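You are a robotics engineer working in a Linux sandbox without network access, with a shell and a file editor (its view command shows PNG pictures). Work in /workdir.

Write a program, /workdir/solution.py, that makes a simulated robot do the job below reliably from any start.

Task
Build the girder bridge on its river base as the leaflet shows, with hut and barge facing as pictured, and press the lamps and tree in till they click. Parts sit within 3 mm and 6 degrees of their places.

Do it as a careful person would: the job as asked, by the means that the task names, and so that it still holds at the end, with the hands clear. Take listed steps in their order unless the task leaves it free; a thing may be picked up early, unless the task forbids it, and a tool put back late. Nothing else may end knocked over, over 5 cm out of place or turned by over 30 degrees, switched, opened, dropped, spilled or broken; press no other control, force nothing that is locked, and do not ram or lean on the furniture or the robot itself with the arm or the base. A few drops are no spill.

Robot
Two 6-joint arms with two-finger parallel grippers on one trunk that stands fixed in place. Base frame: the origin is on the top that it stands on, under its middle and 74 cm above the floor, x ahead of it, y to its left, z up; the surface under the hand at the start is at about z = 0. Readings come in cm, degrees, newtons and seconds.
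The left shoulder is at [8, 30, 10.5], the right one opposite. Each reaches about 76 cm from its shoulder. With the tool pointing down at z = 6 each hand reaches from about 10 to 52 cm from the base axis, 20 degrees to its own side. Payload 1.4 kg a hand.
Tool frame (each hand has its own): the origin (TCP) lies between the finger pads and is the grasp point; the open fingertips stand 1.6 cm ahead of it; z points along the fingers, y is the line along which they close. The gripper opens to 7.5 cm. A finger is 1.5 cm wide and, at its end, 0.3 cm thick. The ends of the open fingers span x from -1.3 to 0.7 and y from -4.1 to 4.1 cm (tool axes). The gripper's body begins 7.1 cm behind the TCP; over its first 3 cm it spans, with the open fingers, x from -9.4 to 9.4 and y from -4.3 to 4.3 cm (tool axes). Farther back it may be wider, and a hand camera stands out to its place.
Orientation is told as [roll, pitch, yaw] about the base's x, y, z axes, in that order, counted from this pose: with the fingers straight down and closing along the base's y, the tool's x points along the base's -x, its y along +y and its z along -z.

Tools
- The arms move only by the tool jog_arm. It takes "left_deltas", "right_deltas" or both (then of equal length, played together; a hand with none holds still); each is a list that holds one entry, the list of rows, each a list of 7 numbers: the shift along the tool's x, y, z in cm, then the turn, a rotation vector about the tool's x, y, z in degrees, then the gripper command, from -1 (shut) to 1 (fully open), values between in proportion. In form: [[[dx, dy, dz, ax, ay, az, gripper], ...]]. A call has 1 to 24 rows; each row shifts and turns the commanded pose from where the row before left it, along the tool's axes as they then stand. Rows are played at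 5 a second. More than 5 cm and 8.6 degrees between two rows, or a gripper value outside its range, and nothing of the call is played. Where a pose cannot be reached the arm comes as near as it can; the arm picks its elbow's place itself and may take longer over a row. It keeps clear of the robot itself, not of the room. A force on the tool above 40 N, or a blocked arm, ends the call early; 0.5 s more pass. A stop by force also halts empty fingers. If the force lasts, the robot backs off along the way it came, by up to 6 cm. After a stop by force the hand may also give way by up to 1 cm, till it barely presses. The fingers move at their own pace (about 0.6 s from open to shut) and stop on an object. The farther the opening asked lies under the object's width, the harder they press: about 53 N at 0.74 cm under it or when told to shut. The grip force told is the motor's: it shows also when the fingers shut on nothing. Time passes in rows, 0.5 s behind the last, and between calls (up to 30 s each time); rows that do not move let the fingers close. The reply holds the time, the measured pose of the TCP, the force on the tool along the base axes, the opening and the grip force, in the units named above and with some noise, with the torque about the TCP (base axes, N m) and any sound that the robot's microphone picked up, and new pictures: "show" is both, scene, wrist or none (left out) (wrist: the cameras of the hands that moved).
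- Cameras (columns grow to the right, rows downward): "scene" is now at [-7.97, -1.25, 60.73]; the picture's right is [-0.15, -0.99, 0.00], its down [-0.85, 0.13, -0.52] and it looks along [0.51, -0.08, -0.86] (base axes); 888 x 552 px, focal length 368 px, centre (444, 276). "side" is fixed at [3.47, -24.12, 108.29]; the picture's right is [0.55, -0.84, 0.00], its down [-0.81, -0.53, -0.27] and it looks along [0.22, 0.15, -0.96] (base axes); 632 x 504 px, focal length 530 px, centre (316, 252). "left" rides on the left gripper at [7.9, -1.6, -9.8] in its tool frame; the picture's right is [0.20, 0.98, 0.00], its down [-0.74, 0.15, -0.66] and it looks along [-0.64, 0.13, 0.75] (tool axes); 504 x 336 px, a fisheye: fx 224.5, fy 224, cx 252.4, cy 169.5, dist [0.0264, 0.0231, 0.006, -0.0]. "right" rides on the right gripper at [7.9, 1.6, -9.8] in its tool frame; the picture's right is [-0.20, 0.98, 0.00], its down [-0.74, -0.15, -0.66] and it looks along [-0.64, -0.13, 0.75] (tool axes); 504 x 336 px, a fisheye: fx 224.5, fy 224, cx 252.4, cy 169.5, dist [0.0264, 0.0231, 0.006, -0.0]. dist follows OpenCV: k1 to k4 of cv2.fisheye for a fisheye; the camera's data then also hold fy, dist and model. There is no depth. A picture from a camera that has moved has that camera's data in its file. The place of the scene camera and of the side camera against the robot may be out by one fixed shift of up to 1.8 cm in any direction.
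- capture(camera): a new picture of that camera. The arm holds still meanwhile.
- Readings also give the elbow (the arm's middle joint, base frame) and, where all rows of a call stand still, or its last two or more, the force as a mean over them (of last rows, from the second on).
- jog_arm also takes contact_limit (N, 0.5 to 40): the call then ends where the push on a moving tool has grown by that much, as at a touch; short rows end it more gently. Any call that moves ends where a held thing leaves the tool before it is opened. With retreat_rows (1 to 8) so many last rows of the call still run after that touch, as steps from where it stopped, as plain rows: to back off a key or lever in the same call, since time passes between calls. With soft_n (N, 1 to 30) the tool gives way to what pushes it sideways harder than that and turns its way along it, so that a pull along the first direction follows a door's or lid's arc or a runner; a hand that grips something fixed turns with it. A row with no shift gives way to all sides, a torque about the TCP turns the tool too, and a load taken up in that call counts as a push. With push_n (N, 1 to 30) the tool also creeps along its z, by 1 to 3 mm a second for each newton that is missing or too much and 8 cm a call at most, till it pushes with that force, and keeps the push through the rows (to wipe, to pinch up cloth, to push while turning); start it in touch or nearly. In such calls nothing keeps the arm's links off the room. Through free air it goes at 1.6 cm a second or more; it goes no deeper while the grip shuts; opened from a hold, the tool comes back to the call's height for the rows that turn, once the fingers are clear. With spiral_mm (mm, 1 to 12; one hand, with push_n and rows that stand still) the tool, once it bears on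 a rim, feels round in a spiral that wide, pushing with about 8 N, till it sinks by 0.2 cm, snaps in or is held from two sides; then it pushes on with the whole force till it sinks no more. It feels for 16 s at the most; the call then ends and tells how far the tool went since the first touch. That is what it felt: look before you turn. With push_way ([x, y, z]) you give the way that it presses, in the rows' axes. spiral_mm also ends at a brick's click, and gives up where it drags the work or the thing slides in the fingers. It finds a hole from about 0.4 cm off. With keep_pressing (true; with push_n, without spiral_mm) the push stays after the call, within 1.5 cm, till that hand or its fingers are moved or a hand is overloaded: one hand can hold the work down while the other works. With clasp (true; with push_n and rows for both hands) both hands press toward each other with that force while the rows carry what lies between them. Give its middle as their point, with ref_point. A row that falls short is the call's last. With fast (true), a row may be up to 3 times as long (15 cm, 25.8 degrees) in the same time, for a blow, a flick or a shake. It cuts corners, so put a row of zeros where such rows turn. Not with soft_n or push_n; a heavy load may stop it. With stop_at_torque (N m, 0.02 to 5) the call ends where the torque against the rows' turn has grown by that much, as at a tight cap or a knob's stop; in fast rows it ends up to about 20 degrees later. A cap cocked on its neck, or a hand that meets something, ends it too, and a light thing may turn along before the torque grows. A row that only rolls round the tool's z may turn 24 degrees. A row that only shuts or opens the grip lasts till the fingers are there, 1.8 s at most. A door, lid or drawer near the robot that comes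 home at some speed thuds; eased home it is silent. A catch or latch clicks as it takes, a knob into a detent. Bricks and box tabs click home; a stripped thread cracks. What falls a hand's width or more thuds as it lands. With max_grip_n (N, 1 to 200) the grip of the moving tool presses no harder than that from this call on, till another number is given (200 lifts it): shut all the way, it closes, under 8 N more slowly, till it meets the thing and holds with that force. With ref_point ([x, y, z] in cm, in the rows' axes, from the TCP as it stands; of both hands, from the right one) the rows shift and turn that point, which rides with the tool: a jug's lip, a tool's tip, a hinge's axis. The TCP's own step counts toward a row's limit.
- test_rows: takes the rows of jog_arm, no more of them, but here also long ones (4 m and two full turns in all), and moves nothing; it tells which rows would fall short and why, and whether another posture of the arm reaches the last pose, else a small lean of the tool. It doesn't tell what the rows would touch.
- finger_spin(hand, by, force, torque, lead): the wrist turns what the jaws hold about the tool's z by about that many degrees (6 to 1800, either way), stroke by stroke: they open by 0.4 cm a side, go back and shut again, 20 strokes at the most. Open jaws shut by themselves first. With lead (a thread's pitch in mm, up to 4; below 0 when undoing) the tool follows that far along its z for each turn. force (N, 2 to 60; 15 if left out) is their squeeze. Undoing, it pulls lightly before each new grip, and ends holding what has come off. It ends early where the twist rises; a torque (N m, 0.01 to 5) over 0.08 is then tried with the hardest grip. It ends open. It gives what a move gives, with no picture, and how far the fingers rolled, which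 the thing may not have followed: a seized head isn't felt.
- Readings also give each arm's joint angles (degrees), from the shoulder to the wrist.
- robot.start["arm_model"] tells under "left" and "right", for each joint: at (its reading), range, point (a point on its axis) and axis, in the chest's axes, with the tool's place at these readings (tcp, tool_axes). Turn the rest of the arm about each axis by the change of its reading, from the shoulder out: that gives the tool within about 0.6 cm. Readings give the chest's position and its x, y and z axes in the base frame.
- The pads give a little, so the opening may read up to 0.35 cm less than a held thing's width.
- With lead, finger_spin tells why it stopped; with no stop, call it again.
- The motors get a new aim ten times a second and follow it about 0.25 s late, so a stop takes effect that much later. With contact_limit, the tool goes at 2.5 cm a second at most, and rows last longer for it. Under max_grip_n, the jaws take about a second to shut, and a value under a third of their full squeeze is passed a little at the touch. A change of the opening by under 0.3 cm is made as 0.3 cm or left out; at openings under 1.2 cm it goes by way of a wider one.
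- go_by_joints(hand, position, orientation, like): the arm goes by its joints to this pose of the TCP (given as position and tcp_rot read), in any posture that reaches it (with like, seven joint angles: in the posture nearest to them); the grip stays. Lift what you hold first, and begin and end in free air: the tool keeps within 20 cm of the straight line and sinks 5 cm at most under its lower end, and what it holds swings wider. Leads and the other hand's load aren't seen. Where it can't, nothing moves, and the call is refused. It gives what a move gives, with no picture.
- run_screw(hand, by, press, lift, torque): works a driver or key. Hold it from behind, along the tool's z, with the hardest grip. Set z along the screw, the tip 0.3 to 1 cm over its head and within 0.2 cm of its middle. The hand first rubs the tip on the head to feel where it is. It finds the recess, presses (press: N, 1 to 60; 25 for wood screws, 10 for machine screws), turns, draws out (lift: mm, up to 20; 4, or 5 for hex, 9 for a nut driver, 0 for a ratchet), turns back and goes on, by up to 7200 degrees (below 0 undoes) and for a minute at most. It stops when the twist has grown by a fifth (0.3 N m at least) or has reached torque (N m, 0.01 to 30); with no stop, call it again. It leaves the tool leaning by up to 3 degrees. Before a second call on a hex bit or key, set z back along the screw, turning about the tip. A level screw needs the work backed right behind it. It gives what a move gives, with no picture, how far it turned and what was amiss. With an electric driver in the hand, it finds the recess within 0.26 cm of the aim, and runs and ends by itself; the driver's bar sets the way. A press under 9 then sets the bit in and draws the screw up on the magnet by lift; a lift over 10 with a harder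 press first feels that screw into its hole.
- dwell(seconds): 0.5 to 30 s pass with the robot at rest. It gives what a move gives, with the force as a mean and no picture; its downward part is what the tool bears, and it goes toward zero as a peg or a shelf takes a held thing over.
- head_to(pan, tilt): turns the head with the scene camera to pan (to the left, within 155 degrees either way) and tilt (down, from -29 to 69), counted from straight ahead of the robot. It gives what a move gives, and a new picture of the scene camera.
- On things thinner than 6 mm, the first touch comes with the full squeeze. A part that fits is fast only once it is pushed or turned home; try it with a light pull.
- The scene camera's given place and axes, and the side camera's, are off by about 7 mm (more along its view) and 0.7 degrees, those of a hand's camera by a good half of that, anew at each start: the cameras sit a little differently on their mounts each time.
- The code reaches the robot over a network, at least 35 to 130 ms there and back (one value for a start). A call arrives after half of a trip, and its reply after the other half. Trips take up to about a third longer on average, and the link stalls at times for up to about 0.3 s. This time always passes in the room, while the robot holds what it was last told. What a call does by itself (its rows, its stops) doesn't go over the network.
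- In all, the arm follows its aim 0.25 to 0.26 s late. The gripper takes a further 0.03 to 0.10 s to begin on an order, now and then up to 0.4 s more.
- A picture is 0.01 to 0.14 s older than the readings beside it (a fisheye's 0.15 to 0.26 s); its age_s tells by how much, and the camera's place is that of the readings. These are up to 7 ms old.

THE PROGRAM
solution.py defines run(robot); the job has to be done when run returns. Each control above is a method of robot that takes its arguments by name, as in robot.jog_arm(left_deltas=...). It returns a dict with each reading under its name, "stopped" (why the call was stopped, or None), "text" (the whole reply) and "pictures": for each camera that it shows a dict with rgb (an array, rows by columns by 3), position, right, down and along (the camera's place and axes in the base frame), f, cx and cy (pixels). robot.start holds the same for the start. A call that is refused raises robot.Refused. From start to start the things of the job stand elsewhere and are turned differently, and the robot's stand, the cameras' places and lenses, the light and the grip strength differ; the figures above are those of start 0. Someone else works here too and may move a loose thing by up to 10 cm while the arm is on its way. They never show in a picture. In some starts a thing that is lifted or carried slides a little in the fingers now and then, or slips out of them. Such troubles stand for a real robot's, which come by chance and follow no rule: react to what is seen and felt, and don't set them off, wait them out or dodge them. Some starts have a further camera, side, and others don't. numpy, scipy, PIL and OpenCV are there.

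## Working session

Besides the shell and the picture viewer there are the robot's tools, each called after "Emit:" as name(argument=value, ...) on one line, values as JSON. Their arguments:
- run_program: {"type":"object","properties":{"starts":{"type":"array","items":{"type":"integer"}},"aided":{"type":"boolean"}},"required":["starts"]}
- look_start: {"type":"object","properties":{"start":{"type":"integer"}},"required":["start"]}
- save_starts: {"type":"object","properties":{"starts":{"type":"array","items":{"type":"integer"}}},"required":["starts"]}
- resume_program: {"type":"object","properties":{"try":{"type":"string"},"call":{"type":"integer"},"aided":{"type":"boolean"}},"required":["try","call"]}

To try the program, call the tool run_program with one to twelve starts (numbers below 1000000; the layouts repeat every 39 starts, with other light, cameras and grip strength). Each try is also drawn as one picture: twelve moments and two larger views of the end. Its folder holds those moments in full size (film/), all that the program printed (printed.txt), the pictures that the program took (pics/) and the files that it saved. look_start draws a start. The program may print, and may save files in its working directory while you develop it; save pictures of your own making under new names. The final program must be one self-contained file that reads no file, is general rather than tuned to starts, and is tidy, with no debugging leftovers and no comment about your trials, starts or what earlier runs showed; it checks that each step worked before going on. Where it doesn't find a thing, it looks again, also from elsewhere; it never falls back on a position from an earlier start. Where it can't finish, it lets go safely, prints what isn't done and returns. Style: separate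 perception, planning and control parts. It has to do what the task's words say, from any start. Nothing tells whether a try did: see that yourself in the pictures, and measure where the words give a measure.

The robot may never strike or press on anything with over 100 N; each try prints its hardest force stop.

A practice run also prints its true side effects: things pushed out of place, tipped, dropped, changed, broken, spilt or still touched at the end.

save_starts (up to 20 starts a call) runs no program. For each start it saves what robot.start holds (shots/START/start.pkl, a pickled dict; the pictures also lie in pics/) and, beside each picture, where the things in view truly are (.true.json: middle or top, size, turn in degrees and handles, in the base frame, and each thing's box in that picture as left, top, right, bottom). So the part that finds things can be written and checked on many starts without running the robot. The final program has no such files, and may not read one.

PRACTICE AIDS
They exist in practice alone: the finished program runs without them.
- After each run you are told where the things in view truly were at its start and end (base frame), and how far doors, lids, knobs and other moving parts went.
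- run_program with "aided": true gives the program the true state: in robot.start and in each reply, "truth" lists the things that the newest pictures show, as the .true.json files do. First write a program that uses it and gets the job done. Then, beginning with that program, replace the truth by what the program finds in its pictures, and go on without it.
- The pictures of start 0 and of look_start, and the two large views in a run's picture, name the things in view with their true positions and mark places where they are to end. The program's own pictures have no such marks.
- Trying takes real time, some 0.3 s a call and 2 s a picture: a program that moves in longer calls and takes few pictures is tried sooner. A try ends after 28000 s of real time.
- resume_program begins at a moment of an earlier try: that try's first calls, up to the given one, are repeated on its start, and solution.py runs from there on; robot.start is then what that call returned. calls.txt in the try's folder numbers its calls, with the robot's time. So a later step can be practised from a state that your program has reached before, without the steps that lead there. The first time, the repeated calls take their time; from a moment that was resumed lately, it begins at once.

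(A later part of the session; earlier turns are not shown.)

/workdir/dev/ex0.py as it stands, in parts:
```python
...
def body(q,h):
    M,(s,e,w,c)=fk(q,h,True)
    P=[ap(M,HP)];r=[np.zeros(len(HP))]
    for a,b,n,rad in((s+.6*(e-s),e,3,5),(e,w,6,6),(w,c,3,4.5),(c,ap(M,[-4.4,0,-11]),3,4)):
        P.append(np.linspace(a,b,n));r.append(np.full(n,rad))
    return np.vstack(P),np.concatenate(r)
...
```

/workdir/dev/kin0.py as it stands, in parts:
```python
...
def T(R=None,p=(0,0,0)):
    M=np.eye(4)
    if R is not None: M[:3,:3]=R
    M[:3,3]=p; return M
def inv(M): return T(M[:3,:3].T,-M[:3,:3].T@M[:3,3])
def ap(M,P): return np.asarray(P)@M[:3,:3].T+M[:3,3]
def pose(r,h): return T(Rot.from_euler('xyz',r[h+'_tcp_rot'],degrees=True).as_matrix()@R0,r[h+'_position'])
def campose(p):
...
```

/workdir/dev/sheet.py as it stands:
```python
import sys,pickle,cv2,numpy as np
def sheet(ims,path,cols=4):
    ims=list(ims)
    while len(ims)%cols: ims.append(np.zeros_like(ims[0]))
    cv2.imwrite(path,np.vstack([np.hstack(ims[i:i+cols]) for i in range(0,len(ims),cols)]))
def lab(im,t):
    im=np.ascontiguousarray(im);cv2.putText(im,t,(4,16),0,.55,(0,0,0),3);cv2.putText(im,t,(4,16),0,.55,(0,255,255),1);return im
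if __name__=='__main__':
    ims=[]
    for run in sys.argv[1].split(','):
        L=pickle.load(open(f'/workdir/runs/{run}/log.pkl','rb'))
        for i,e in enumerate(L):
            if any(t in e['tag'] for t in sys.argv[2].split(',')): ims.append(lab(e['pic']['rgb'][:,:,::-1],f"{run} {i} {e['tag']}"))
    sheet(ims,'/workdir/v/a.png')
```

View /workdir/v/a.png

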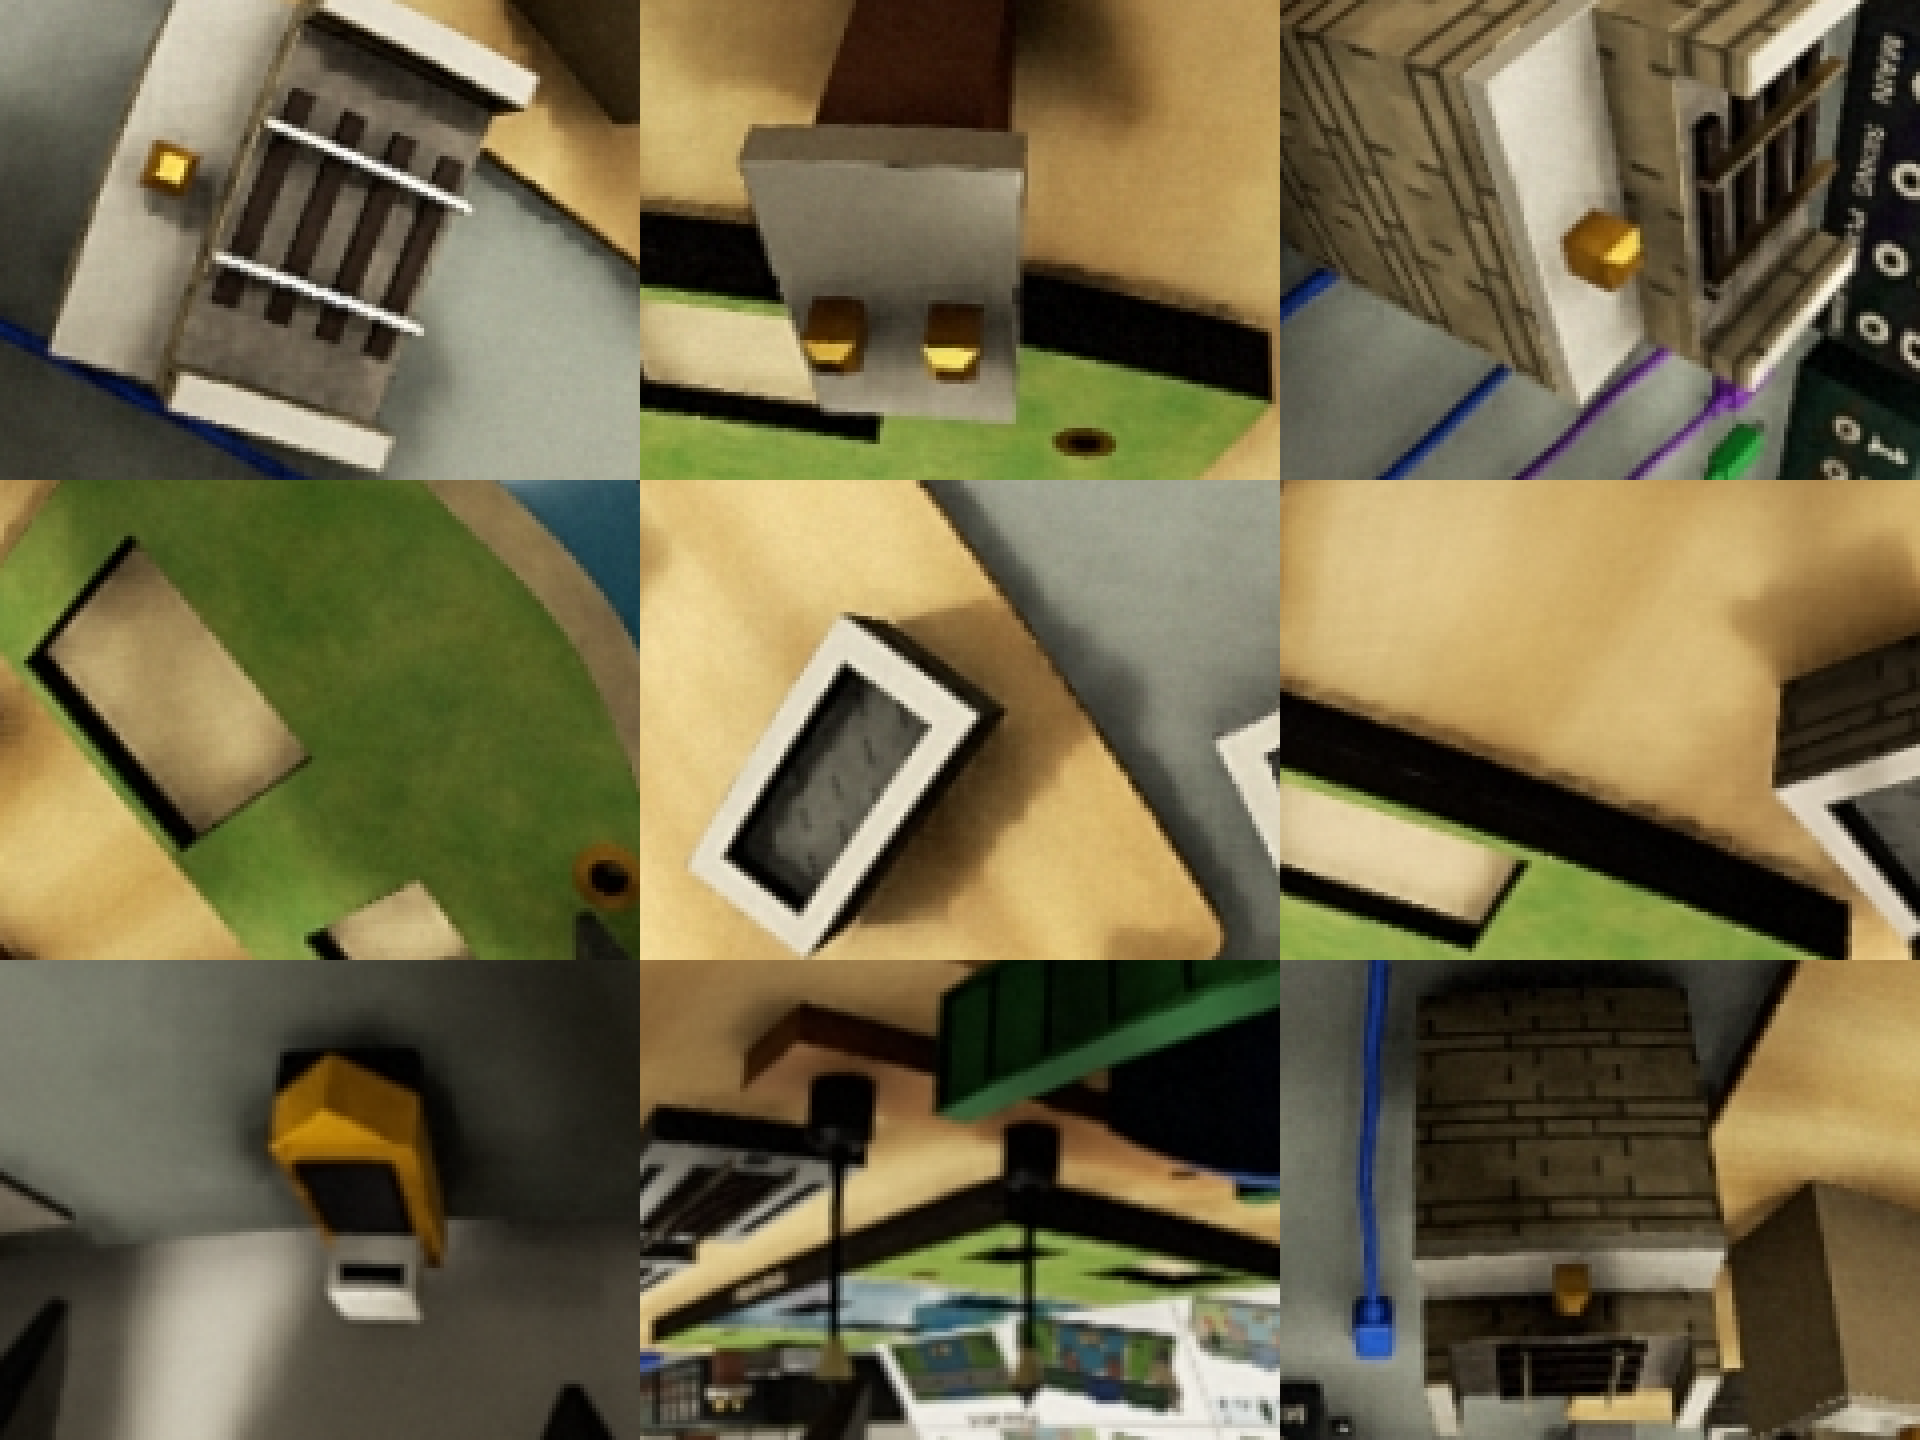

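```bash
mkdir -p /workdir/src; cd /workdir/src; cat > a_geom.py <<'E'
"""Builds the girder bridge kit with two arms.

The file has five parts: geometry, the description of kit and robot, perception, planning and control.
Lengths are in cm, angles in radians, and poses are 4x4 matrices in the robot's base frame.
"""
import itertools
import math
import os

os.environ.setdefault("OPENBLAS_NUM_THREADS", "1")

import cv2
import numpy as np
from scipy.spatial import ConvexHull

cv2.setNumThreads(1)
RANDOM = np.random.default_rng(0)
DEG = math.pi / 180
HANDS = ("left", "right")


# ======================================================================================================
# Geometry
# ======================================================================================================

def frame(rotation=None, origin=(0, 0, 0)):
    pose = np.eye(4)
    if rotation is not None:
        pose[:3, :3] = rotation
    pose[:3, 3] = origin
    return pose


def shift(x=0.0, y=0.0, z=0.0):
    return frame(None, (x, y, z))


def turn(axis, angle):
    """Rotation about coordinate axis 0, 1 or 2 as a pose; an array of angles gives an array of poses."""
    angle = np.asarray(angle, float)
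    pose = np.zeros(angle.shape + (4, 4))
    i, j = (axis + 1) % 3, (axis + 2) % 3
    pose[..., axis, axis] = pose[..., 3, 3] = 1
    pose[..., i, i] = pose[..., j, j] = np.cos(angle)
    pose[..., j, i] = np.sin(angle)
    pose[..., i, j] = -pose[..., j, i]
    return pose


def inverse(pose):
    result = np.zeros_like(pose)
    result[..., :3, :3] = np.swapaxes(pose[..., :3, :3], -1, -2)
    result[..., :3, 3:] = -result[..., :3, :3] @ pose[..., :3, 3:]
    result[..., 3, 3] = 1
    return result


def apply(pose, points):
    points = np.asarray(points, float)
    if pose.ndim == 2:
        return points @ pose[:3, :3].T + pose[:3, 3]
    return points @ np.swapaxes(pose[..., :3, :3], -1, -2) + pose[..., None, :3, 3]


def twist(vector):
    """The pose for a shift and a rotation vector, given as six numbers."""
    return frame(cv2.Rodrigues(np.array(vector[3:], float))[0], vector[:3])


def untwist(pose):
    return np.concatenate([pose[:3, 3], cv2.Rodrigues(np.ascontiguousarray(pose[:3, :3]))[0].ravel()])


def unit(vectors):
    vectors = np.asarray(vectors, float)
    return vectors / (np.linalg.norm(vectors, axis=-1, keepdims=True) + 1e-12)


def lattice(*axes):
    return np.array(list(itertools.product(*axes)), float)


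class Solid:
    """A convex piece of a thing, possibly with convex pockets cut into it and another paint on its level faces."""

    def __init__(self, points, paint, level_paint=None, pockets=()):
        self.points, self.pockets = np.asarray(points, float), list(pockets)
        equations = ConvexHull(self.points).equations
        same = np.abs(equations[:, None] - equations).max(axis=2) < 1e-6
        self.planes = equations[~np.tril(same, -1).any(axis=1)]
        level = np.abs(self.planes[:, 2]) > 0.999
        self.paints = np.where(level, PAINT[level_paint or paint], PAINT[paint])
        on_plane = (np.abs(self.points @ self.planes[:, :3].T + self.planes[:, 3]) < 1e-6).astype(int)
        self.edges = np.argwhere(np.triu(on_plane @ on_plane.T >= 2, 1))
        shared = on_plane[self.edges[:, 0]] * on_plane[self.edges[:, 1]]
        self.edge_normals = self.planes[np.argsort(-shared, axis=1)[:, :2], :3]


def block(x, y, z, paint, level_paint=None, pockets=()):
    """A box; each extent is a pair of limits or a width about zero."""
    limits = [(-e / 2, e / 2) if np.isscalar(e) else e for e in (x, y, z)]
    return Solid(lattice(*limits), paint, level_paint, pockets)


def about(middle, width):
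    return middle - width / 2, middle + width / 2


def lathe(profile, paint, at=(0, 0), pockets=(), sides=12):
    """A round piece from (radius, height) pairs."""
    angles = np.arange(sides) * 2 * math.pi / sides
    swell = math.pi / sides / math.sin(math.pi / sides)
    return Solid([(at[0] + swell * r * math.cos(a), at[1] + swell * r * math.sin(a), z)
                  for r, z in profile for a in angles], paint, None, pockets)


class Shape:
    """A rigid set of solids."""

    def __init__(self, solids):
        self.solids = solids
        self.pieces = solids + [pocket for solid in solids for pocket in solid.pockets]
        self.points = np.vstack([solid.points for solid in solids])
        self.low, self.high = self.points.min(axis=0), self.points.max(axis=0)
        self.centre = (self.low + self.high) / 2
        self.radius = np.linalg.norm(self.points - self.centre, axis=1).max()
        self.edges = np.vstack([piece.points[piece.edges] for piece in self.pieces])
        self.edge_normals = np.vstack([piece.edge_normals * (piece in solids) for piece in self.pieces])


def pierce(solid, eye, rays):
    """Inverse distances at which rays (3 x n) cross the solid's planes, split into entering and leaving ones."""
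    offset = solid.planes[:, :3] @ eye + solid.planes[:, 3] + 1e-9
    nearness = (solid.planes[:, :3] / -offset[:, None]).astype(np.float32) @ rays
    front = offset > 0
    return front, nearness[front], nearness[~front]


def cast(bodies, eye, rays):
    """Follows unit rays into (shape, pose) pairs: inverse distance, body, paint and upward slope of what is hit."""
    count = len(rays)
    nearness, upward = np.zeros(count, np.float32), np.zeros(count, np.float32)
    owner, paint = np.full(count, -1), np.zeros(count, int)
    rays = np.asarray(rays, np.float32)
    for number, (shape, pose) in enumerate(bodies):
        towards = apply(pose, shape.centre) - eye
        beyond = towards @ towards - shape.radius ** 2
        chosen = np.flatnonzero(rays @ towards.astype(np.float32) > (math.sqrt(beyond) if beyond > 0 else -1e9))
        if not len(chosen):
            continue
        local_eye = (eye - pose[:3, 3]) @ pose[:3, :3]
        local_rays = pose[:3, :3].T.astype(np.float32) @ rays[chosen].T
        for solid in shape.solids:
            front, entering, leaving = pierce(solid, local_eye, local_rays)
            if not len(entering):
                continue
            enter, leave = entering.min(axis=0), leaving.max(axis=0)
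            hits = np.flatnonzero((enter > leave) & (enter > nearness[chosen]))
            if not len(hits):
                continue
            faces = entering[:, hits].argmin(axis=0)
            enter, paints = enter[hits], solid.paints[front][faces]
            slopes = (solid.planes[front, :3] @ pose[2, :3])[faces]
            for pocket in solid.pockets:
                front, entering, leaving = pierce(pocket, local_eye, local_rays[:, hits])
                wall = leaving.max(axis=0)
                inside = np.flatnonzero((entering.min(axis=0, initial=1e9) >= enter) & (wall < enter))
                faces = leaving[:, inside].argmax(axis=0)
                enter[inside], paints[inside] = wall[inside], pocket.paints[~front][faces]
                slopes[inside] = -(pocket.planes[~front, :3] @ pose[2, :3])[faces]
            seen = (enter > leave[hits]) & (enter > nearness[chosen[hits]])
            where = chosen[hits[seen]]
            nearness[where], owner[where], paint[where], upward[where] = enter[seen], number, paints[seen], slopes[seen]
    return nearness, owner, paint, upward


E
cat > c_view.py <<'E'
# ======================================================================================================
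# Perception
# ======================================================================================================

class View:
    """One picture with its lens and the pose from which it was taken."""

    OPPONENT = np.array([[0.58, 0.58, 0.58], [1.2, -1.2, 0.0], [0.7, 0.7, -1.4]], np.float32)

    def __init__(self, picture):
        self.rgb = np.asarray(picture["rgb"], np.uint8)
        self.size = np.array(self.rgb.shape[1::-1])
        self.focal = np.array([picture["f"], picture.get("fy", picture["f"])], float)
        self.middle = np.array([picture["cx"], picture["cy"]], float) - 0.5
        self.fisheye = picture.get("model") == "fisheye"
        self.angles = np.linspace(0, 1.5, 1500)
        if self.fisheye:
            self.radii = self.angles * np.polyval([*picture["dist"][3::-1], 1], self.angles ** 2)
        else:
            self.radii = np.tan(self.angles)
        left, _, right = np.linalg.svd(np.array([picture["right"], picture["down"], picture["along"]], float).T)
        self.pose = self.told_pose = frame(left @ right, picture["position"])

    @property
    def eye(self):
        return self.pose[:3, 3]

    def project(self, points):
        local = (points - self.eye) @ self.pose[:3, :3]
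        off_axis = np.hypot(local[..., 0], local[..., 1]) + 1e-9
        radius = np.interp(np.arctan2(off_axis, local[..., 2]), self.angles, self.radii)
        return local[..., :2] * (radius / off_axis)[..., None] * self.focal + self.middle

    def rays(self, pixels):
        flat = (pixels - self.middle) / self.focal
        radius = np.hypot(flat[..., 0], flat[..., 1]) + 1e-9
        angle = np.interp(radius, self.radii, self.angles)
        local = np.concatenate([flat * (np.sin(angle) / radius)[..., None], np.cos(angle)[..., None]], axis=-1)
        return local @ self.pose[:3, :3].T

    def covers(self, pixels, margin=3.0):
        inside = np.all((pixels > margin) & (pixels < self.size - 1 - margin), axis=-1)
        if self.fisheye:
            inside &= np.linalg.norm(pixels - self.middle, axis=-1) < self.size[0] / 2 - margin
        return inside

    def sample(self, pixels, blur=0.0):
        image = self.rgb.astype(np.float32)
        if blur > 0:
            image = cv2.GaussianBlur(image, (0, 0), blur)
        return cv2.remap(image, pixels.astype(np.float32), None, cv2.INTER_CUBIC, borderMode=cv2.BORDER_REPLICATE)


def shade(paint, upward):
    """The colour that a paint is expected to have on a face of that slope."""
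    light = np.clip(upward, 0, 1)[..., None] ** 0.8
    return COLOURS[paint, 0] * light + COLOURS[paint, 1] * (1 - light)


class Edges:
    """The visible edges of one body in one view, and how well the picture matches each at offsets across it."""

    TAPS, REACH = 10, 16
    SMOOTH = cv2.getGaussianKernel(7, 1.35).T.astype(np.float32)

    def __init__(self, view, shape, pose, others, coarseness=1.0, most=420):
        self.step = 0.5 * coarseness
        bodies = [(shape, pose)] + list(others)
        local, along = self._spread(view, shape, pose, bodies, coarseness, most)
        self.count = len(local)
        if not self.count:
            return
        pixels = view.project(apply(pose, local))
        tangent = unit(view.project(apply(pose, local + 0.01 * along)) - pixels)
        normal = np.stack([-tangent[:, 1], tangent[:, 0]], axis=1)
        expected, usable = self._expect(view, bodies, pixels, normal)
        self.count = int(usable.sum())
        if not self.count:
            return
        self.source, self.share = self.source[usable], self.share[usable]
        local, self.pixels, self.normal = local[usable], pixels[usable], normal[usable]
        self.match = self._compare(view, expected[usable], tangent[usable], coarseness)
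        moved = view.project(apply(pose, local[:, None] + 0.01 * np.eye(3))) - self.pixels[:, None]
        slope = np.einsum("nij,nj->ni", moved, self.normal) / 0.01
        self.jacobian = np.hstack([slope, np.cross(local, slope)])
        self.weight = 1 / (1 + np.bincount(self.source)[self.source] / 14)

    def _spread(self, view, shape, pose, bodies, coarseness, most):
        """Points evenly spread over the edges that the camera can see."""
        sight = apply(inverse(pose), view.eye) - shape.edges.mean(axis=1)
        facing = np.einsum("nij,nj->ni", shape.edge_normals, sight) >= 0
        sharp = np.einsum("ni,ni->n", shape.edge_normals[:, 0], shape.edge_normals[:, 1]) < 0.8
        along = shape.edges[:, 1] - shape.edges[:, 0]
        length = np.linalg.norm(np.cross(along, sight), axis=1) / np.sum(sight ** 2, axis=1) * view.focal[0]
        length = np.minimum(length, 900) * (facing.any(axis=1) & (sharp | ~facing.all(axis=1)))
        counts = np.floor(length / (3.0 * coarseness) + 0.4).astype(int)
        source = np.repeat(np.arange(len(counts)), counts)
        share = (np.arange(len(source)) - (np.cumsum(counts) - counts)[source] + 0.5) / counts[source]
        local = shape.edges[source, 0] + share[:, None] * along[source]
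        points = apply(pose, local)
        keep = np.flatnonzero(view.covers(view.project(points), 3 * coarseness))
        sight = points[keep] - view.eye
        distance = np.linalg.norm(sight, axis=1)
        keep = keep[cast(bodies, view.eye, sight / distance[:, None])[0] * (distance - 0.03) < 1]
        if len(keep) > most:
            keep = keep[np.linspace(0, len(keep) - 1, most).astype(int)]
        self.source, self.share = source[keep], share[keep]
        return local[keep], unit(along[source[keep]])

    def _expect(self, view, bodies, pixels, normal):
        """The colour steps that the body's own edges should make along a short line across each point."""
        across = (np.arange(self.TAPS) - (self.TAPS - 1) / 2) * self.step
        rays = view.rays(pixels[:, None] + across[:, None] * normal[:, None]).reshape(-1, 3)
        nearness, owner, paint, upward = (a.reshape(-1, self.TAPS) for a in cast(bodies, view.eye, rays))
        steps = np.diff(shade(paint, upward) @ View.OPPONENT.T, axis=1)
        distance = 1 / (nearness + 1e-6) - 0.25 * (owner == 0)
        own = np.where(distance[:, 1:] < distance[:, :-1], owner[:, 1:], owner[:, :-1]) == 0
        steps *= own[..., None]
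        usable = np.linalg.norm(steps[:, self.TAPS // 2 - 1], axis=1) > 22
        padded = np.pad(steps, ((0, 0), (1, 1), (0, 0))).astype(np.float32)
        return cv2.filter2D(padded, -1, self.SMOOTH, borderType=cv2.BORDER_CONSTANT), usable

    def _compare(self, view, expected, tangent, coarseness):
        width = expected.shape[1]
        half = self.REACH + (width + 1) // 2
        across = (np.arange(2 * half) - half + 0.5) * self.step
        lines = self.pixels[:, None] + across[:, None] * self.normal[:, None]
        sideways = np.array([-1.0, 0, 1.0])[:, None, None, None] * coarseness * tangent[:, None]
        colours = view.sample((lines + sideways).reshape(-1, 2 * half, 2), 0.55 * math.sqrt(coarseness ** 2 - 1))
        steps = np.diff(colours.reshape(3, -1, 2 * half, 3).mean(axis=0) @ View.OPPONENT.T, axis=1)
        taper = np.hanning(width + 4)[2:-2].astype(np.float32)
        windows = np.lib.stride_tricks.sliding_window_view
        product = np.einsum("nocw,nwc->no", windows(steps, width, axis=1), expected * taper[:, None])
        seen = windows(np.sum(steps ** 2, axis=2), width, axis=1) @ taper
        wanted = (np.sum(expected ** 2, axis=2) @ taper)[:, None]
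        return np.maximum(product / np.sqrt(wanted * (seen + 25 + 0.05 * wanted)), 0) ** 2

    def score(self, twists, blur):
        """How well the picture agrees with each of many small moves of the body."""
        table = cv2.GaussianBlur(self.match, (0, 1), blur) * (1 + blur / 2.5) ** 0.8 if blur else self.match
        table = np.pad(table, ((0, 0), (1, 1)), constant_values=0.1)
        offsets = (twists @ self.jacobian.T / self.step + self.REACH + 1.5).astype(int)
        return table.ravel()[np.clip(offsets, 0, table.shape[1] - 1) + np.arange(self.count) * table.shape[1]] @ self.weight

    def peaks(self, move):
        """For each point: the offset in pixels of the nearest matching edge, and how far it is to be trusted."""
        aim = self.jacobian @ move / self.step + self.REACH
        before, here, after = self.match[:, :-2], self.match[:, 1:-1], self.match[:, 2:]
        bend = np.minimum(before + after - 2 * here, -1e-6)
        place = np.arange(1, 2 * self.REACH) + np.clip((before - after) / (2 * bend), -1, 1)
        trust = ((here >= before) & (here > after)) * here / (1 + ((place - aim[:, None]) / 1.8) ** 2) ** 2
        rows, best = np.arange(self.count), trust.argmax(axis=1)
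        return (place[rows, best] - self.REACH) * self.step, trust[rows, best]


class Fit:
    """A body's pose fitted to its edges in some views, starting from a guess and that guess's covariance.

    sights are (view, other bodies) pairs. The result has pose, information (what the pictures alone tell,
    in the body's axes), covariance, quality (0 to 1) and support (the number of edge points).
    """

    PIXEL_NOISE = 0.5

    def __init__(self, shape, guess, doubt, sights, levels=(1.0, 1.0), start=None, most=420):
        self.pose = guess if start is None else start
        self.information, self.covariance, self.quality, self.support = np.zeros((6, 6)), doubt, 0.0, 0
        self.pull = np.zeros(6)
        stiffness = np.linalg.inv(doubt)
        for number, level in enumerate(levels):
            found = [Edges(view, shape, self.pose, others, level, most) for view, others in sights]
            self.edges = [edges for edges in found if edges.count]
            self.support = sum(edges.count for edges in self.edges)
            if self.support < 6:
                self.quality = 0.0
                continue
            home = untwist(inverse(self.pose) @ guess)
            searching = number == 0 or level != levels[number - 1]
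            move = self._search(home, doubt * 0.3 ** number, stiffness) if searching else np.zeros(6)
            self.pose = self.pose @ twist(self._settle(move, home, stiffness))

    def _search(self, home, doubt, stiffness):
        """A narrowing random search for the move that suits the pictures best."""
        mean, spread = np.zeros(6), doubt
        for blur in (3.0, 2.2, 1.5, 1.0, 0.6):
            moves = mean + RANDOM.standard_normal((260, 6)) @ np.linalg.cholesky(spread).T
            moves[0], moves[1] = mean, 0
            scores = sum(edges.score(moves, blur) for edges in self.edges)
            scores -= 0.25 * np.sum((moves - home) @ stiffness * (moves - home), axis=1)
            best = moves[np.argsort(-scores)[:16]]
            mean = best[:5].mean(axis=0)
            spread = (best - mean).T @ (best - mean) / len(best) + 0.02 * spread
        return best[0]

    def _settle(self, move, home, stiffness):
        """Robust least squares on the nearest matching edges."""
        for _ in range(5):
            information, pull, agreement, total = np.zeros((6, 6)), np.zeros(6), 0.0, 0.0
            for edges in self.edges:
                offsets, trust = edges.peaks(move)
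                weighted = edges.jacobian.T * (trust * edges.weight / (2 * edges.step * self.PIXEL_NOISE) ** 2)
                information, pull = information + weighted @ edges.jacobian, pull + weighted @ offsets
                agreement, total = agreement + trust @ edges.weight, total + edges.weight.sum()
            self.covariance = np.linalg.inv(information + stiffness)
            move = self.covariance @ (pull + stiffness @ home)
        self.information, self.pull, self.quality = information, pull - information @ move, agreement / total
        return move


def doubt_of(shift_cm, turn_deg):
    """A covariance from standard deviations, each one number or three."""
    return np.diag(np.concatenate([np.broadcast_to(shift_cm, 3), np.broadcast_to(turn_deg, 3) * DEG]) ** 2)


E
cat > ../dev/pm.py <<'E'
# parametric models for measuring
PAINTS = dict(wall=((190,183,170),(170,163,150)), table=((150,155,142),(60,60,55)), board=((220,180,110),(70,45,20)),
 grass=((125,155,65),(40,55,20)), water=((65,130,155),(30,50,60)), sand=((195,170,125),(70,60,40)), black=((45,43,42),(14,12,10)), plywood=((205,180,135),(70,60,40)),
 brass=((220,170,50),(130,80,15)), ring=((150,110,30),(100,70,15)), beech=((190,130,75),(80,40,18)), concrete=((205,197,185),(105,95,78)), granite=((115,110,100),(48,42,32)),
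 stone=((190,165,120),(95,75,45)), ballast=((135,125,112),(60,55,45)), sleeper=((58,42,35),(20,14,10)), rail=((200,190,165),(70,55,35)), brick=((170,100,80),(62,25,15)),
 steel=((135,130,122),(25,22,18)), green=((62,120,65),(12,42,16)), blue=((50,90,170),(8,20,60)), slate=((85,85,95),(22,20,20)), planks=((215,195,140),(125,100,55)),
 yellow=((225,175,35),(140,85,8)), white=((230,225,215),(140,130,115)), fir=((75,125,60),(14,36,12)), bark=((90,50,30),(35,15,8)), glass=((200,180,110),(130,110,60)),
 paper=((235,230,220),(215,210,200)), finger=((52,50,48),(26,24,22)), shell=((230,225,220),(190,185,180)), plate=((85,83,82),(30,30,30)))
PAINT={n:i for i,n in enumerate(PAINTS)}
COLOURS=np.array(list(PAINTS.values()),np.float32)
D=dict(base=dict(top=2.5,L=40,W=15,ax=2.8,ay=17.25,al=5.8,aw=4.6,fy=5.5,fl=5.8,fw=3.2,hx=-4.45,hy=16.45,hl=3.6,hw=2.6,bx=-4.45,bl=5.4,bw=2.4,dep=.8,hdep=.8,bdep=.8,lx=-4.75,ly=11.2,tx=-4.45,ty=-16.8,rr=.75,hr=.35,bz=.9))
def m_base(top,L,W,ax,ay,al,aw,fy,fl,fw,hx,hy,hl,hw,bx,bl,bw,dep,hdep,bdep,lx,ly,tx,ty,rr,hr,bz):
    def so(x,y,a,b,d): return block(about(x,a),about(y,b),(top-d,top+.003),'black','plywood')
    S=[block(W,(9,L/2),(bz,top),'black','grass',[so(ax,ay,al,aw,dep),so(hx,hy,hw,hl,hdep)]),block(W,(-L/2,-9),(bz,top),'black','grass',[so(ax,-ay,al,aw,dep)]),
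       block(W,18,(bz,top),'black','water',[so(ax,fy,fl,fw,dep),so(ax,-fy,fl,fw,dep),so(bx,0,bw,bl,bdep)])]
    for at in((lx,ly),(lx,-ly),(tx,ty)): S+=[lathe([(rr,top-.1),(rr,top+.01)],'ring',at),lathe([(hr,top-.1),(hr,top+.02)],'black',at)]
    sh=Shape(S)
    sh.keep=~np.all(np.abs(np.abs(sh.edges[:,:,1])-9)<1e-6,axis=1)|(np.abs(sh.edges[:,0,1]-sh.edges[:,1,1])>1)
    sh.edges,sh.edge_normals=sh.edges[sh.keep],sh.edge_normals[sh.keep]
    return sh
D['board']=dict(x0=-21.3,x1=9.7,y0=-42,y1=42,z=.9)
def m_board(x0,x1,y0,y1,z): return Shape([block((x0,x1),(y0,y1),(0,z),'board')])
TABLE=Shape([block((-60,32),(-150,55),(-2,0),'table')])
def model(n,**k): return globals()['m_'+n](**{**D[n],**k})
def finger0(s,gap):
    g=gap/2
    return Solid([(x,s*y,z) for x,y,z in[(-.3,g,1.6),(.3,g,1.6),(0,g+.3,1.6),(-7,g,-6),(-1.5,g,-6),(-7,g+3,-6),(-1.5,g+3,-5),(-1.5,g+3,-7.5)]],'finger')
def hand0(gap): return Shape([finger0(1,gap),finger0(-1,gap),block((-9.4,-.5),13,(-12,-6.8),'finger')])
E
cat > ../dev/env0.py <<'E'
import sys;sys.path.insert(0,'/workdir/dev')
for f in('src/a_geom.py','dev/pm.py','src/c_view.py'): exec(compile(open('/workdir/'+f).read(),'/workdir/'+f,'exec'))
import pickle,time,kin0
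from sheet import sheet,lab
np.set_printoptions(precision=3,suppress=True,linewidth=200)
def load(run): return pickle.load(open(f'/workdir/runs/{run}/log.pkl','rb'))
def render(v,bodies):
    px=np.stack(np.meshgrid(np.arange(v.size[0]),np.arange(v.size[1])),-1).astype(float)
    n,o,p,u=cast(bodies,v.eye,v.rays(px).reshape(-1,3));return shade(p,u).reshape(*px.shape[:2],3).astype('u1')
def overlay(v,edges,z=1,im=None):
    if im is None: im=cv2.resize(v.rgb[:,:,::-1],None,fx=z,fy=z,interpolation=cv2.INTER_CUBIC)
    for e in edges:
        if not e.count: continue
        off,tr=e.peaks(np.zeros(6))
        for p,t in zip(e.pixels,tr): cv2.circle(im,tuple(np.round(((p+.5)*z-.5)*16).astype(int)),16,(0,255,0) if t>.35 else (0,0,255),-1,cv2.LINE_AA,4)
    return im
E
cat > ../dev/t1.py <<'E'
from env0 import *
B=model('base');BO=model('board')
for run,ky in(('004_start1',5),('004_start5',25)):
    L=load(run);K=shift(42.2,ky,0);ims=[];out={}
    for i,e in enumerate(L):
        if e['tag']!='base': continue
        v=View(e['pic']);h=e['cam'];t=time.time()
        oth=[(TABLE,K),(BO,K),(hand0(7.5),kin0.pose(e['r'],h))]
        f=max((Fit(B,K,doubt_of(.7,3),[(v,oth)],(5,3,1.7,1,1)) for k in range(2)),key=lambda f:f.quality)
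        print(i,h,round(f.quality,2),f.support,untwist(inverse(K)@f.pose)*[1,1,1,57,57,57],np.sqrt(np.diag(f.covariance))*[1,1,1,57,57,57],round(time.time()-t,2))
        ims.append(lab(overlay(v,f.edges),f'{i} {f.quality:.2f}'));out[i]=(K@inverse(f.pose)@v.pose,f.quality)
    pickle.dump(out,open(f'/workdir/runs/{run}/cam.pkl','wb'))
sheet(ims[::2],'/workdir/v/a.png')
E
cd ../dev; python3 t1.py
```

```text
6 right 0.41 416 [-0.522 -0.224 -0.039  0.127 -0.301  2.597] [0.007 0.008 0.018 0.108 0.33  0.052] 0.15
7 right 0.38 416 [ 0.22  -0.433  0.098 -0.769 -0.045  2.831] [0.009 0.014 0.015 0.083 0.166 0.049] 0.14
8 right 0.44 414 [ 0.429 -0.271  0.286 -0.776 -0.367  3.275] [0.016 0.007 0.012 0.042 0.095 0.052] 0.09
9 right 0.52 411 [ 0.148 -0.173  0.069 -0.536  0.393  3.232] [0.015 0.016 0.016 0.057 0.092 0.071] 0.09
10 right 0.53 413 [-1.017 -0.224 -0.499 -1.242  1.329  2.874] [0.024 0.015 0.016 0.049 0.11  0.064] 0.09
18 right 0.45 396 [-1.375 -0.626  0.101 -0.312  3.515  2.254] [0.017 0.008 0.018 0.063 0.162 0.069] 0.08
19 right 0.51 413 [-0.339 -0.66   0.029 -1.286  2.172  1.984] [0.01  0.01  0.009 0.042 0.073 0.06 ] 0.1
22 right 0.51 278 [ 0.657 -0.024  0.257 -0.97  -1.094  2.15 ] [0.062 0.036 0.056 0.161 0.152 0.211] 0.07
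23 right 0.45 408 [-0.243  0.087 -0.005  0.737  0.618  2.322] [0.008 0.02  0.014 0.048 0.124 0.059] 0.1
24 right 0.44 412 [-0.926 -0.023  0.376  0.968  1.662  2.518] [0.015 0.011 0.011 0.045 0.121 0.052] 0.1
25 right 0.43 413 [-0.678 -0.032  0.042 -0.21   2.056  2.797] [0.01  0.012 0.014 0.06  0.178 0.04 ] 0.1
27 right 0.44 415 [ 0.798  0.027  0.328 -0.541  0.864  2.754] [0.014 0.01  0.038 0.124 0.153 0.059] 0.09
31 left 0.31 346 [ 1.846 -0.332  0.469 -1.712 -0.312  4.924] [0.068 0.023 0.109 0.357 0.308 0.231] 0.08
32 left 0.42 414 [ 0.279 -1.32   0.53  -2.614 -1.512  3.264] [0.012 0.012 0.015 0.06  0.109 0.067] 0.1
33 left 0.45 405 [ 0.58  -0.665  0.756 -2.347 -1.816  3.475] [0.016 0.01  0.018 0.081 0.122 0.078] 0.09
35 left 0.37 415 [-0.039 -0.122  0.66  -1.638  1.206  4.287] [0.015 0.012 0.013 0.049 0.125 0.051] 0.1
38 left 0.5 403 [-0.732 -0.303  0.459 -1.454  1.962  3.376] [0.01  0.021 0.016 0.063 0.135 0.075] 0.09
46 left 0.44 415 [-0.659 -0.079  0.559 -2.951 -1.092  4.041] [0.009 0.009 0.021 0.098 0.212 0.055] 0.1
47 left 0.41 413 [-0.631  0.472  0.54  -1.509  1.132  4.247] [0.013 0.009 0.02  0.08  0.154 0.057] 0.09
48 left 0.37 246 [-1.327  0.334  0.079 -2.908  0.487  4.259] [0.06  0.017 0.131 0.442 0.342 0.233] 0.06
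54 left 0.39 413 [-0.424 -1.299  0.134 -2.768  0.102  4.332] [0.009 0.009 0.013 0.064 0.141 0.047] 0.09
58 left 0.47 412 [-0.7   -0.817  0.681 -3.572  1.324  3.038] [0.011 0.008 0.007 0.032 0.066 0.05 ] 0.11
59 left 0.48 413 [ 0.525 -0.875  1.306 -4.069 -0.895  3.553] [0.018 0.008 0.011 0.045 0.074 0.061] 0.09
64 left 0.32 416 [-1.179 -0.946  0.226 -3.151  1.074  4.312] [0.026 0.009 0.022 0.083 0.102 0.093] 0.1
8 right 0.5 417 [-0.81   0.055 -0.131 -2.176 -1.79   1.873] [0.02  0.007 0.015 0.058 0.074 0.069] 0.08
9 right 0.42 413 [-0.433  0.483  0.597 -1.372 -2.332  0.445] [0.016 0.009 0.013 0.085 0.1   0.062] 0.09
10 right 0.51 411 [-0.473  0.801  1.254 -0.577 -2.429  0.757] [0.026 0.011 0.021 0.071 0.109 0.092] 0.08
11 right 0.49 415 [-0.483  1.056  1.039  0.175 -2.643  1.331] [0.015 0.014 0.031 0.108 0.181 0.061] 0.09
12 right 0.42 416 [-0.124  0.802  0.493  0.409 -3.704  0.325] [0.016 0.014 0.03  0.093 0.133 0.059] 0.09
13 right 0.56 411 [ 0.199  0.158  0.349 -1.038 -3.302 -0.546] [0.016 0.009 0.012 0.039 0.103 0.077] 0.08
14 right 0.49 411 [-0.242 -0.094 -0.299 -1.679 -2.285  0.034] [0.021 0.006 0.015 0.043 0.136 0.067] 0.08
16 right 0.48 413 [ 1.063  0.308  0.641 -0.406 -3.348 -0.662] [0.016 0.019 0.01  0.045 0.102 0.072] 0.08
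19 right 0.5 410 [ 0.647  1.339  1.428  0.818 -3.44   1.981] [0.008 0.016 0.013 0.052 0.112 0.048] 0.08
21 right 0.5 416 [ 0.527  0.851  2.14   0.643 -3.267  0.253] [0.007 0.023 0.031 0.089 0.158 0.058] 0.08
22 right 0.4 417 [ 0.1    0.789  2.189 -0.398 -3.147  0.994] [0.009 0.014 0.024 0.082 0.148 0.06 ] 0.09
28 right 0.37 320 [-1.647  0.47  -0.416 -0.912 -1.253  3.117] [0.043 0.018 0.159 0.555 0.45  0.15 ] 0.06
37 left 0.43 411 [-0.423 -0.022 -0.332 -0.362  0.987 -2.928] [0.012 0.015 0.017 0.066 0.122 0.083] 0.08
38 left 0.42 414 [-1.162 -0.079 -0.166 -0.345  1.763 -2.636] [0.015 0.008 0.022 0.093 0.158 0.053] 0.09
39 left 0.41 416 [-0.266  0.498 -0.22   0.365  0.28  -2.17 ] [0.006 0.008 0.016 0.138 0.293 0.054] 0.08
40 left 0.45 307 [ 0.736  0.09  -0.276 -0.234  0.569 -2.806] [0.045 0.018 0.053 0.179 0.207 0.16 ] 0.07
43 left 0.5 410 [-0.712 -0.418  0.307 -1.023 -0.963 -1.791] [0.014 0.014 0.012 0.047 0.121 0.059] 0.09
45 left 0.46 362 [-1.103 -0.554  0.056 -0.551  1.333 -2.648] [0.023 0.015 0.037 0.125 0.172 0.091] 0.07
46 left 0.43 415 [-0.43  -0.621  0.592 -2.004  1.368 -1.732] [0.017 0.011 0.039 0.151 0.145 0.063] 0.08
54 left 0.52 412 [-0.486 -0.346 -0.442  0.734  1.41  -2.45 ] [0.015 0.01  0.01  0.032 0.079 0.057] 0.09
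56 left 0.51 408 [-0.463 -0.596 -0.371 -0.946  2.887 -2.143] [0.008 0.015 0.014 0.065 0.129 0.066] 0.09
57 left 0.56 415 [ 0.305 -0.024  0.104  0.694  2.468 -2.209] [0.016 0.016 0.016 0.047 0.158 0.057] 0.09
60 left 0.35 415 [ 0.149 -0.959 -0.055 -1.955  0.982 -1.821] [0.011 0.009 0.02  0.103 0.241 0.047] 0.09
64 left 0.47 367 [ 0.081  0.509 -0.095  0.973  2.379 -2.378] [0.024 0.011 0.021 0.091 0.151 0.107] 0.08
```

View /workdir/v/a.png

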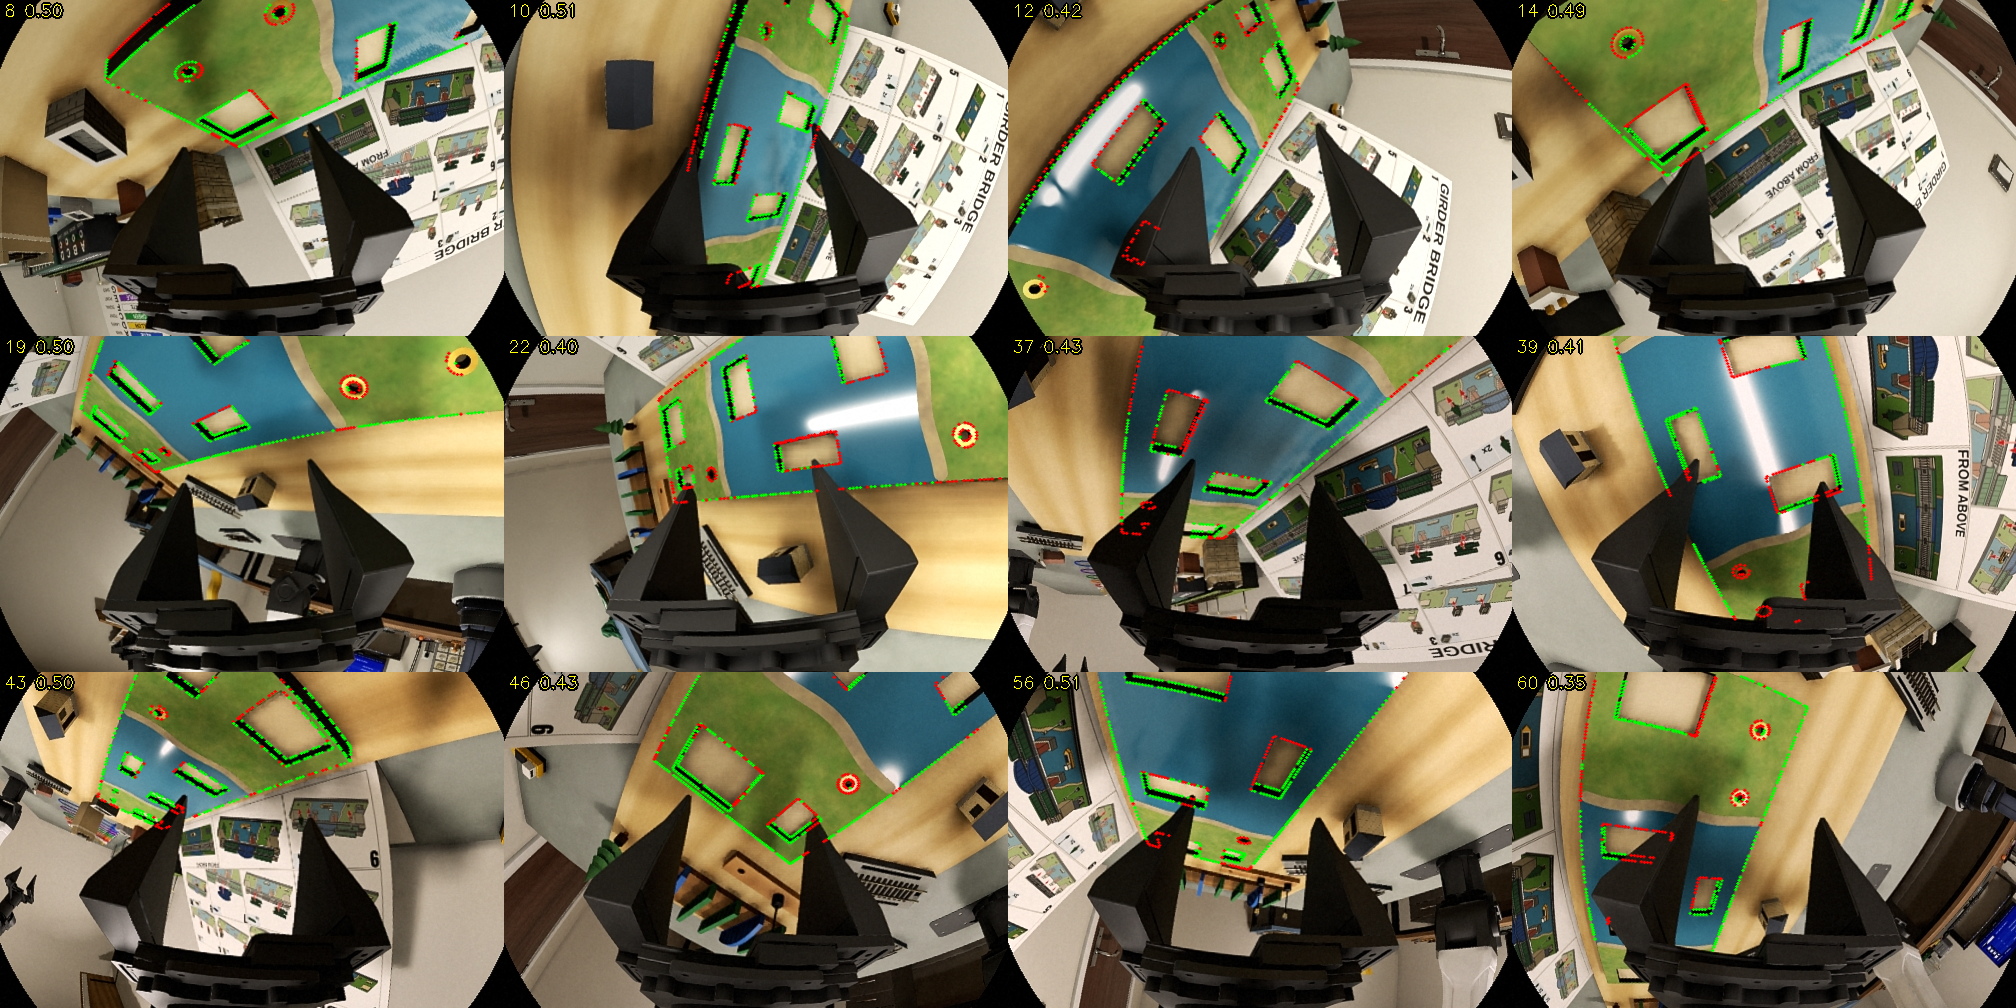

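```bash
cd /workdir/dev; cat > ba.py <<'E'
from env0 import *
def adjust(name,groups,free,iters=6,levels=None,sd=.3,most=600,verbose=True):
    """groups: list of dict(pose,guess,doubt,sights)"""
    P=D[name];p0=np.array([P[k] for k in free],float)
    for it in range(iters):
        lev=levels[it] if levels else 1
        S=model(name);dE=[(model(name,**{k:P[k]+1e-3}).edges-S.edges)/1e-3 for k in free]
        n=len(free);H=np.eye(n)/sd**2;g=(p0-np.array([P[k] for k in free]))/sd**2;back=[];qs=[]
        for G in groups:
            A=np.zeros((6+n,6+n));b=np.zeros(6+n);st=np.linalg.inv(G['doubt']);A[:6,:6]=st;b[:6]=st@untwist(inverse(G['pose'])@G['guess']);G['edges']=[]
            for v,oth in G['sights']:
                e=Edges(v,S,G['pose'],oth,lev,most);G['edges'].append(e)
                if not e.count: continue
                J=np.hstack([e.jacobian,np.array([np.sum(e.jacobian[:,:3]*(d[e.source,0]*(1-e.share[:,None])+d[e.source,1]*e.share[:,None]),1) for d in dE]).T])
                off,tr=e.peaks(np.zeros(6));w=tr*e.weight/.25;A+=(J.T*w)@J;b+=(J.T*w)@off;qs.append(np.average(tr,weights=e.weight))
            Ai=np.linalg.inv(A[:6,:6]);H+=A[6:,6:]-A[6:,:6]@Ai@A[:6,6:];g+=b[6:]-A[6:,:6]@Ai@b[:6];back.append((Ai,A[:6,6:],b[:6]))
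        dp=np.linalg.solve(H,g)
        for k,d in zip(free,dp): P[k]+=d
        for G,(Ai,B,b) in zip(groups,back): G['pose']=G['pose']@twist(Ai@(b-B@dp))
    if verbose: print(name,'q %.3f'%np.mean(qs),', '.join(f'{k}={P[k]:.3f}({s*1000:.0f})' for k,s in zip(free,np.sqrt(np.diag(np.linalg.inv(H))))))
E
python3 - <<'E'
import re
s=open('pm.py').read()
s=s.replace("def so(x,y,a,b,d): return block(about(x,a),about(y,b),(top-d,top+.003),'black','plywood')","def so(x,y,a,b,d): return Solid(np.vstack([lattice(about(x,a),about(y,b),[top-d]),lattice(about(x,a+ch),about(y,b+ch),[top+.003])]),'black','plywood')").replace("hr=.35,bz=.9","hr=.35,bz=.9,ch=.1").replace("rr,hr,bz):","rr,hr,bz,ch):")
open('pm.py','w').write(s)
E
cat > t2.py <<'E'
from ba import *
BO=model('board')
for half in (0.5,0):
  G=[]
  for run,ky in(('004_start1',5),('004_start5',25)):
    L=load(run);K=shift(42.2,ky,0);C=pickle.load(open(f'/workdir/runs/{run}/cam.pkl','rb'))
    for i,(c,q) in C.items():
        e=L[i];v=View(e['pic']);v.middle+=half;h=e['cam'];hp=c@inverse(v.pose)@kin0.pose(e['r'],h);v.pose=c
        G.append(dict(pose=K,guess=K,doubt=doubt_of(1,3),sights=[(v,[(TABLE,K@shift(z=-.5)),(BO,K@shift(z=-.5)),(hand0(7.5),hp)])]))
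  adjust('base',G,[k for k in D['base'] if k not in('top','L')],12,[2,2,2,1.5,1.5]+[1]*7)
sheet([overlay(g['sights'][0][0],g['edges'],2)[:450] for g in G[::6]],'/workdir/v/a.png',2)
E
python3 t2.py
```

```text
base q 0.595 W=14.997(6), ax=2.798(3), ay=17.303(4), al=5.661(6), aw=4.457(6), fy=5.501(3), fl=5.669(6), fw=3.072(5), hx=-4.499(5), hy=16.507(6), hl=3.457(10), hw=2.454(9), bx=-4.503(4), bl=5.271(7), bw=2.269(6), dep=0.730(4), hdep=0.733(8), bdep=0.739(6), lx=-4.803(4), ly=11.207(5), tx=-4.504(6), ty=-16.805(6), rr=0.705(3), hr=0.347(2), bz=0.747(10), ch=0.027(5)
base q 0.596 W=14.997(6), ax=2.798(3), ay=17.303(4), al=5.660(6), aw=4.457(6), fy=5.500(3), fl=5.667(6), fw=3.069(5), hx=-4.499(5), hy=16.507(6), hl=3.457(10), hw=2.453(9), bx=-4.503(4), bl=5.268(7), bw=2.267(6), dep=0.729(4), hdep=0.732(8), bdep=0.738(6), lx=-4.803(4), ly=11.205(5), tx=-4.504(6), ty=-16.804(6), rr=0.705(3), hr=0.347(2), bz=0.748(9), ch=0.029(5)
```

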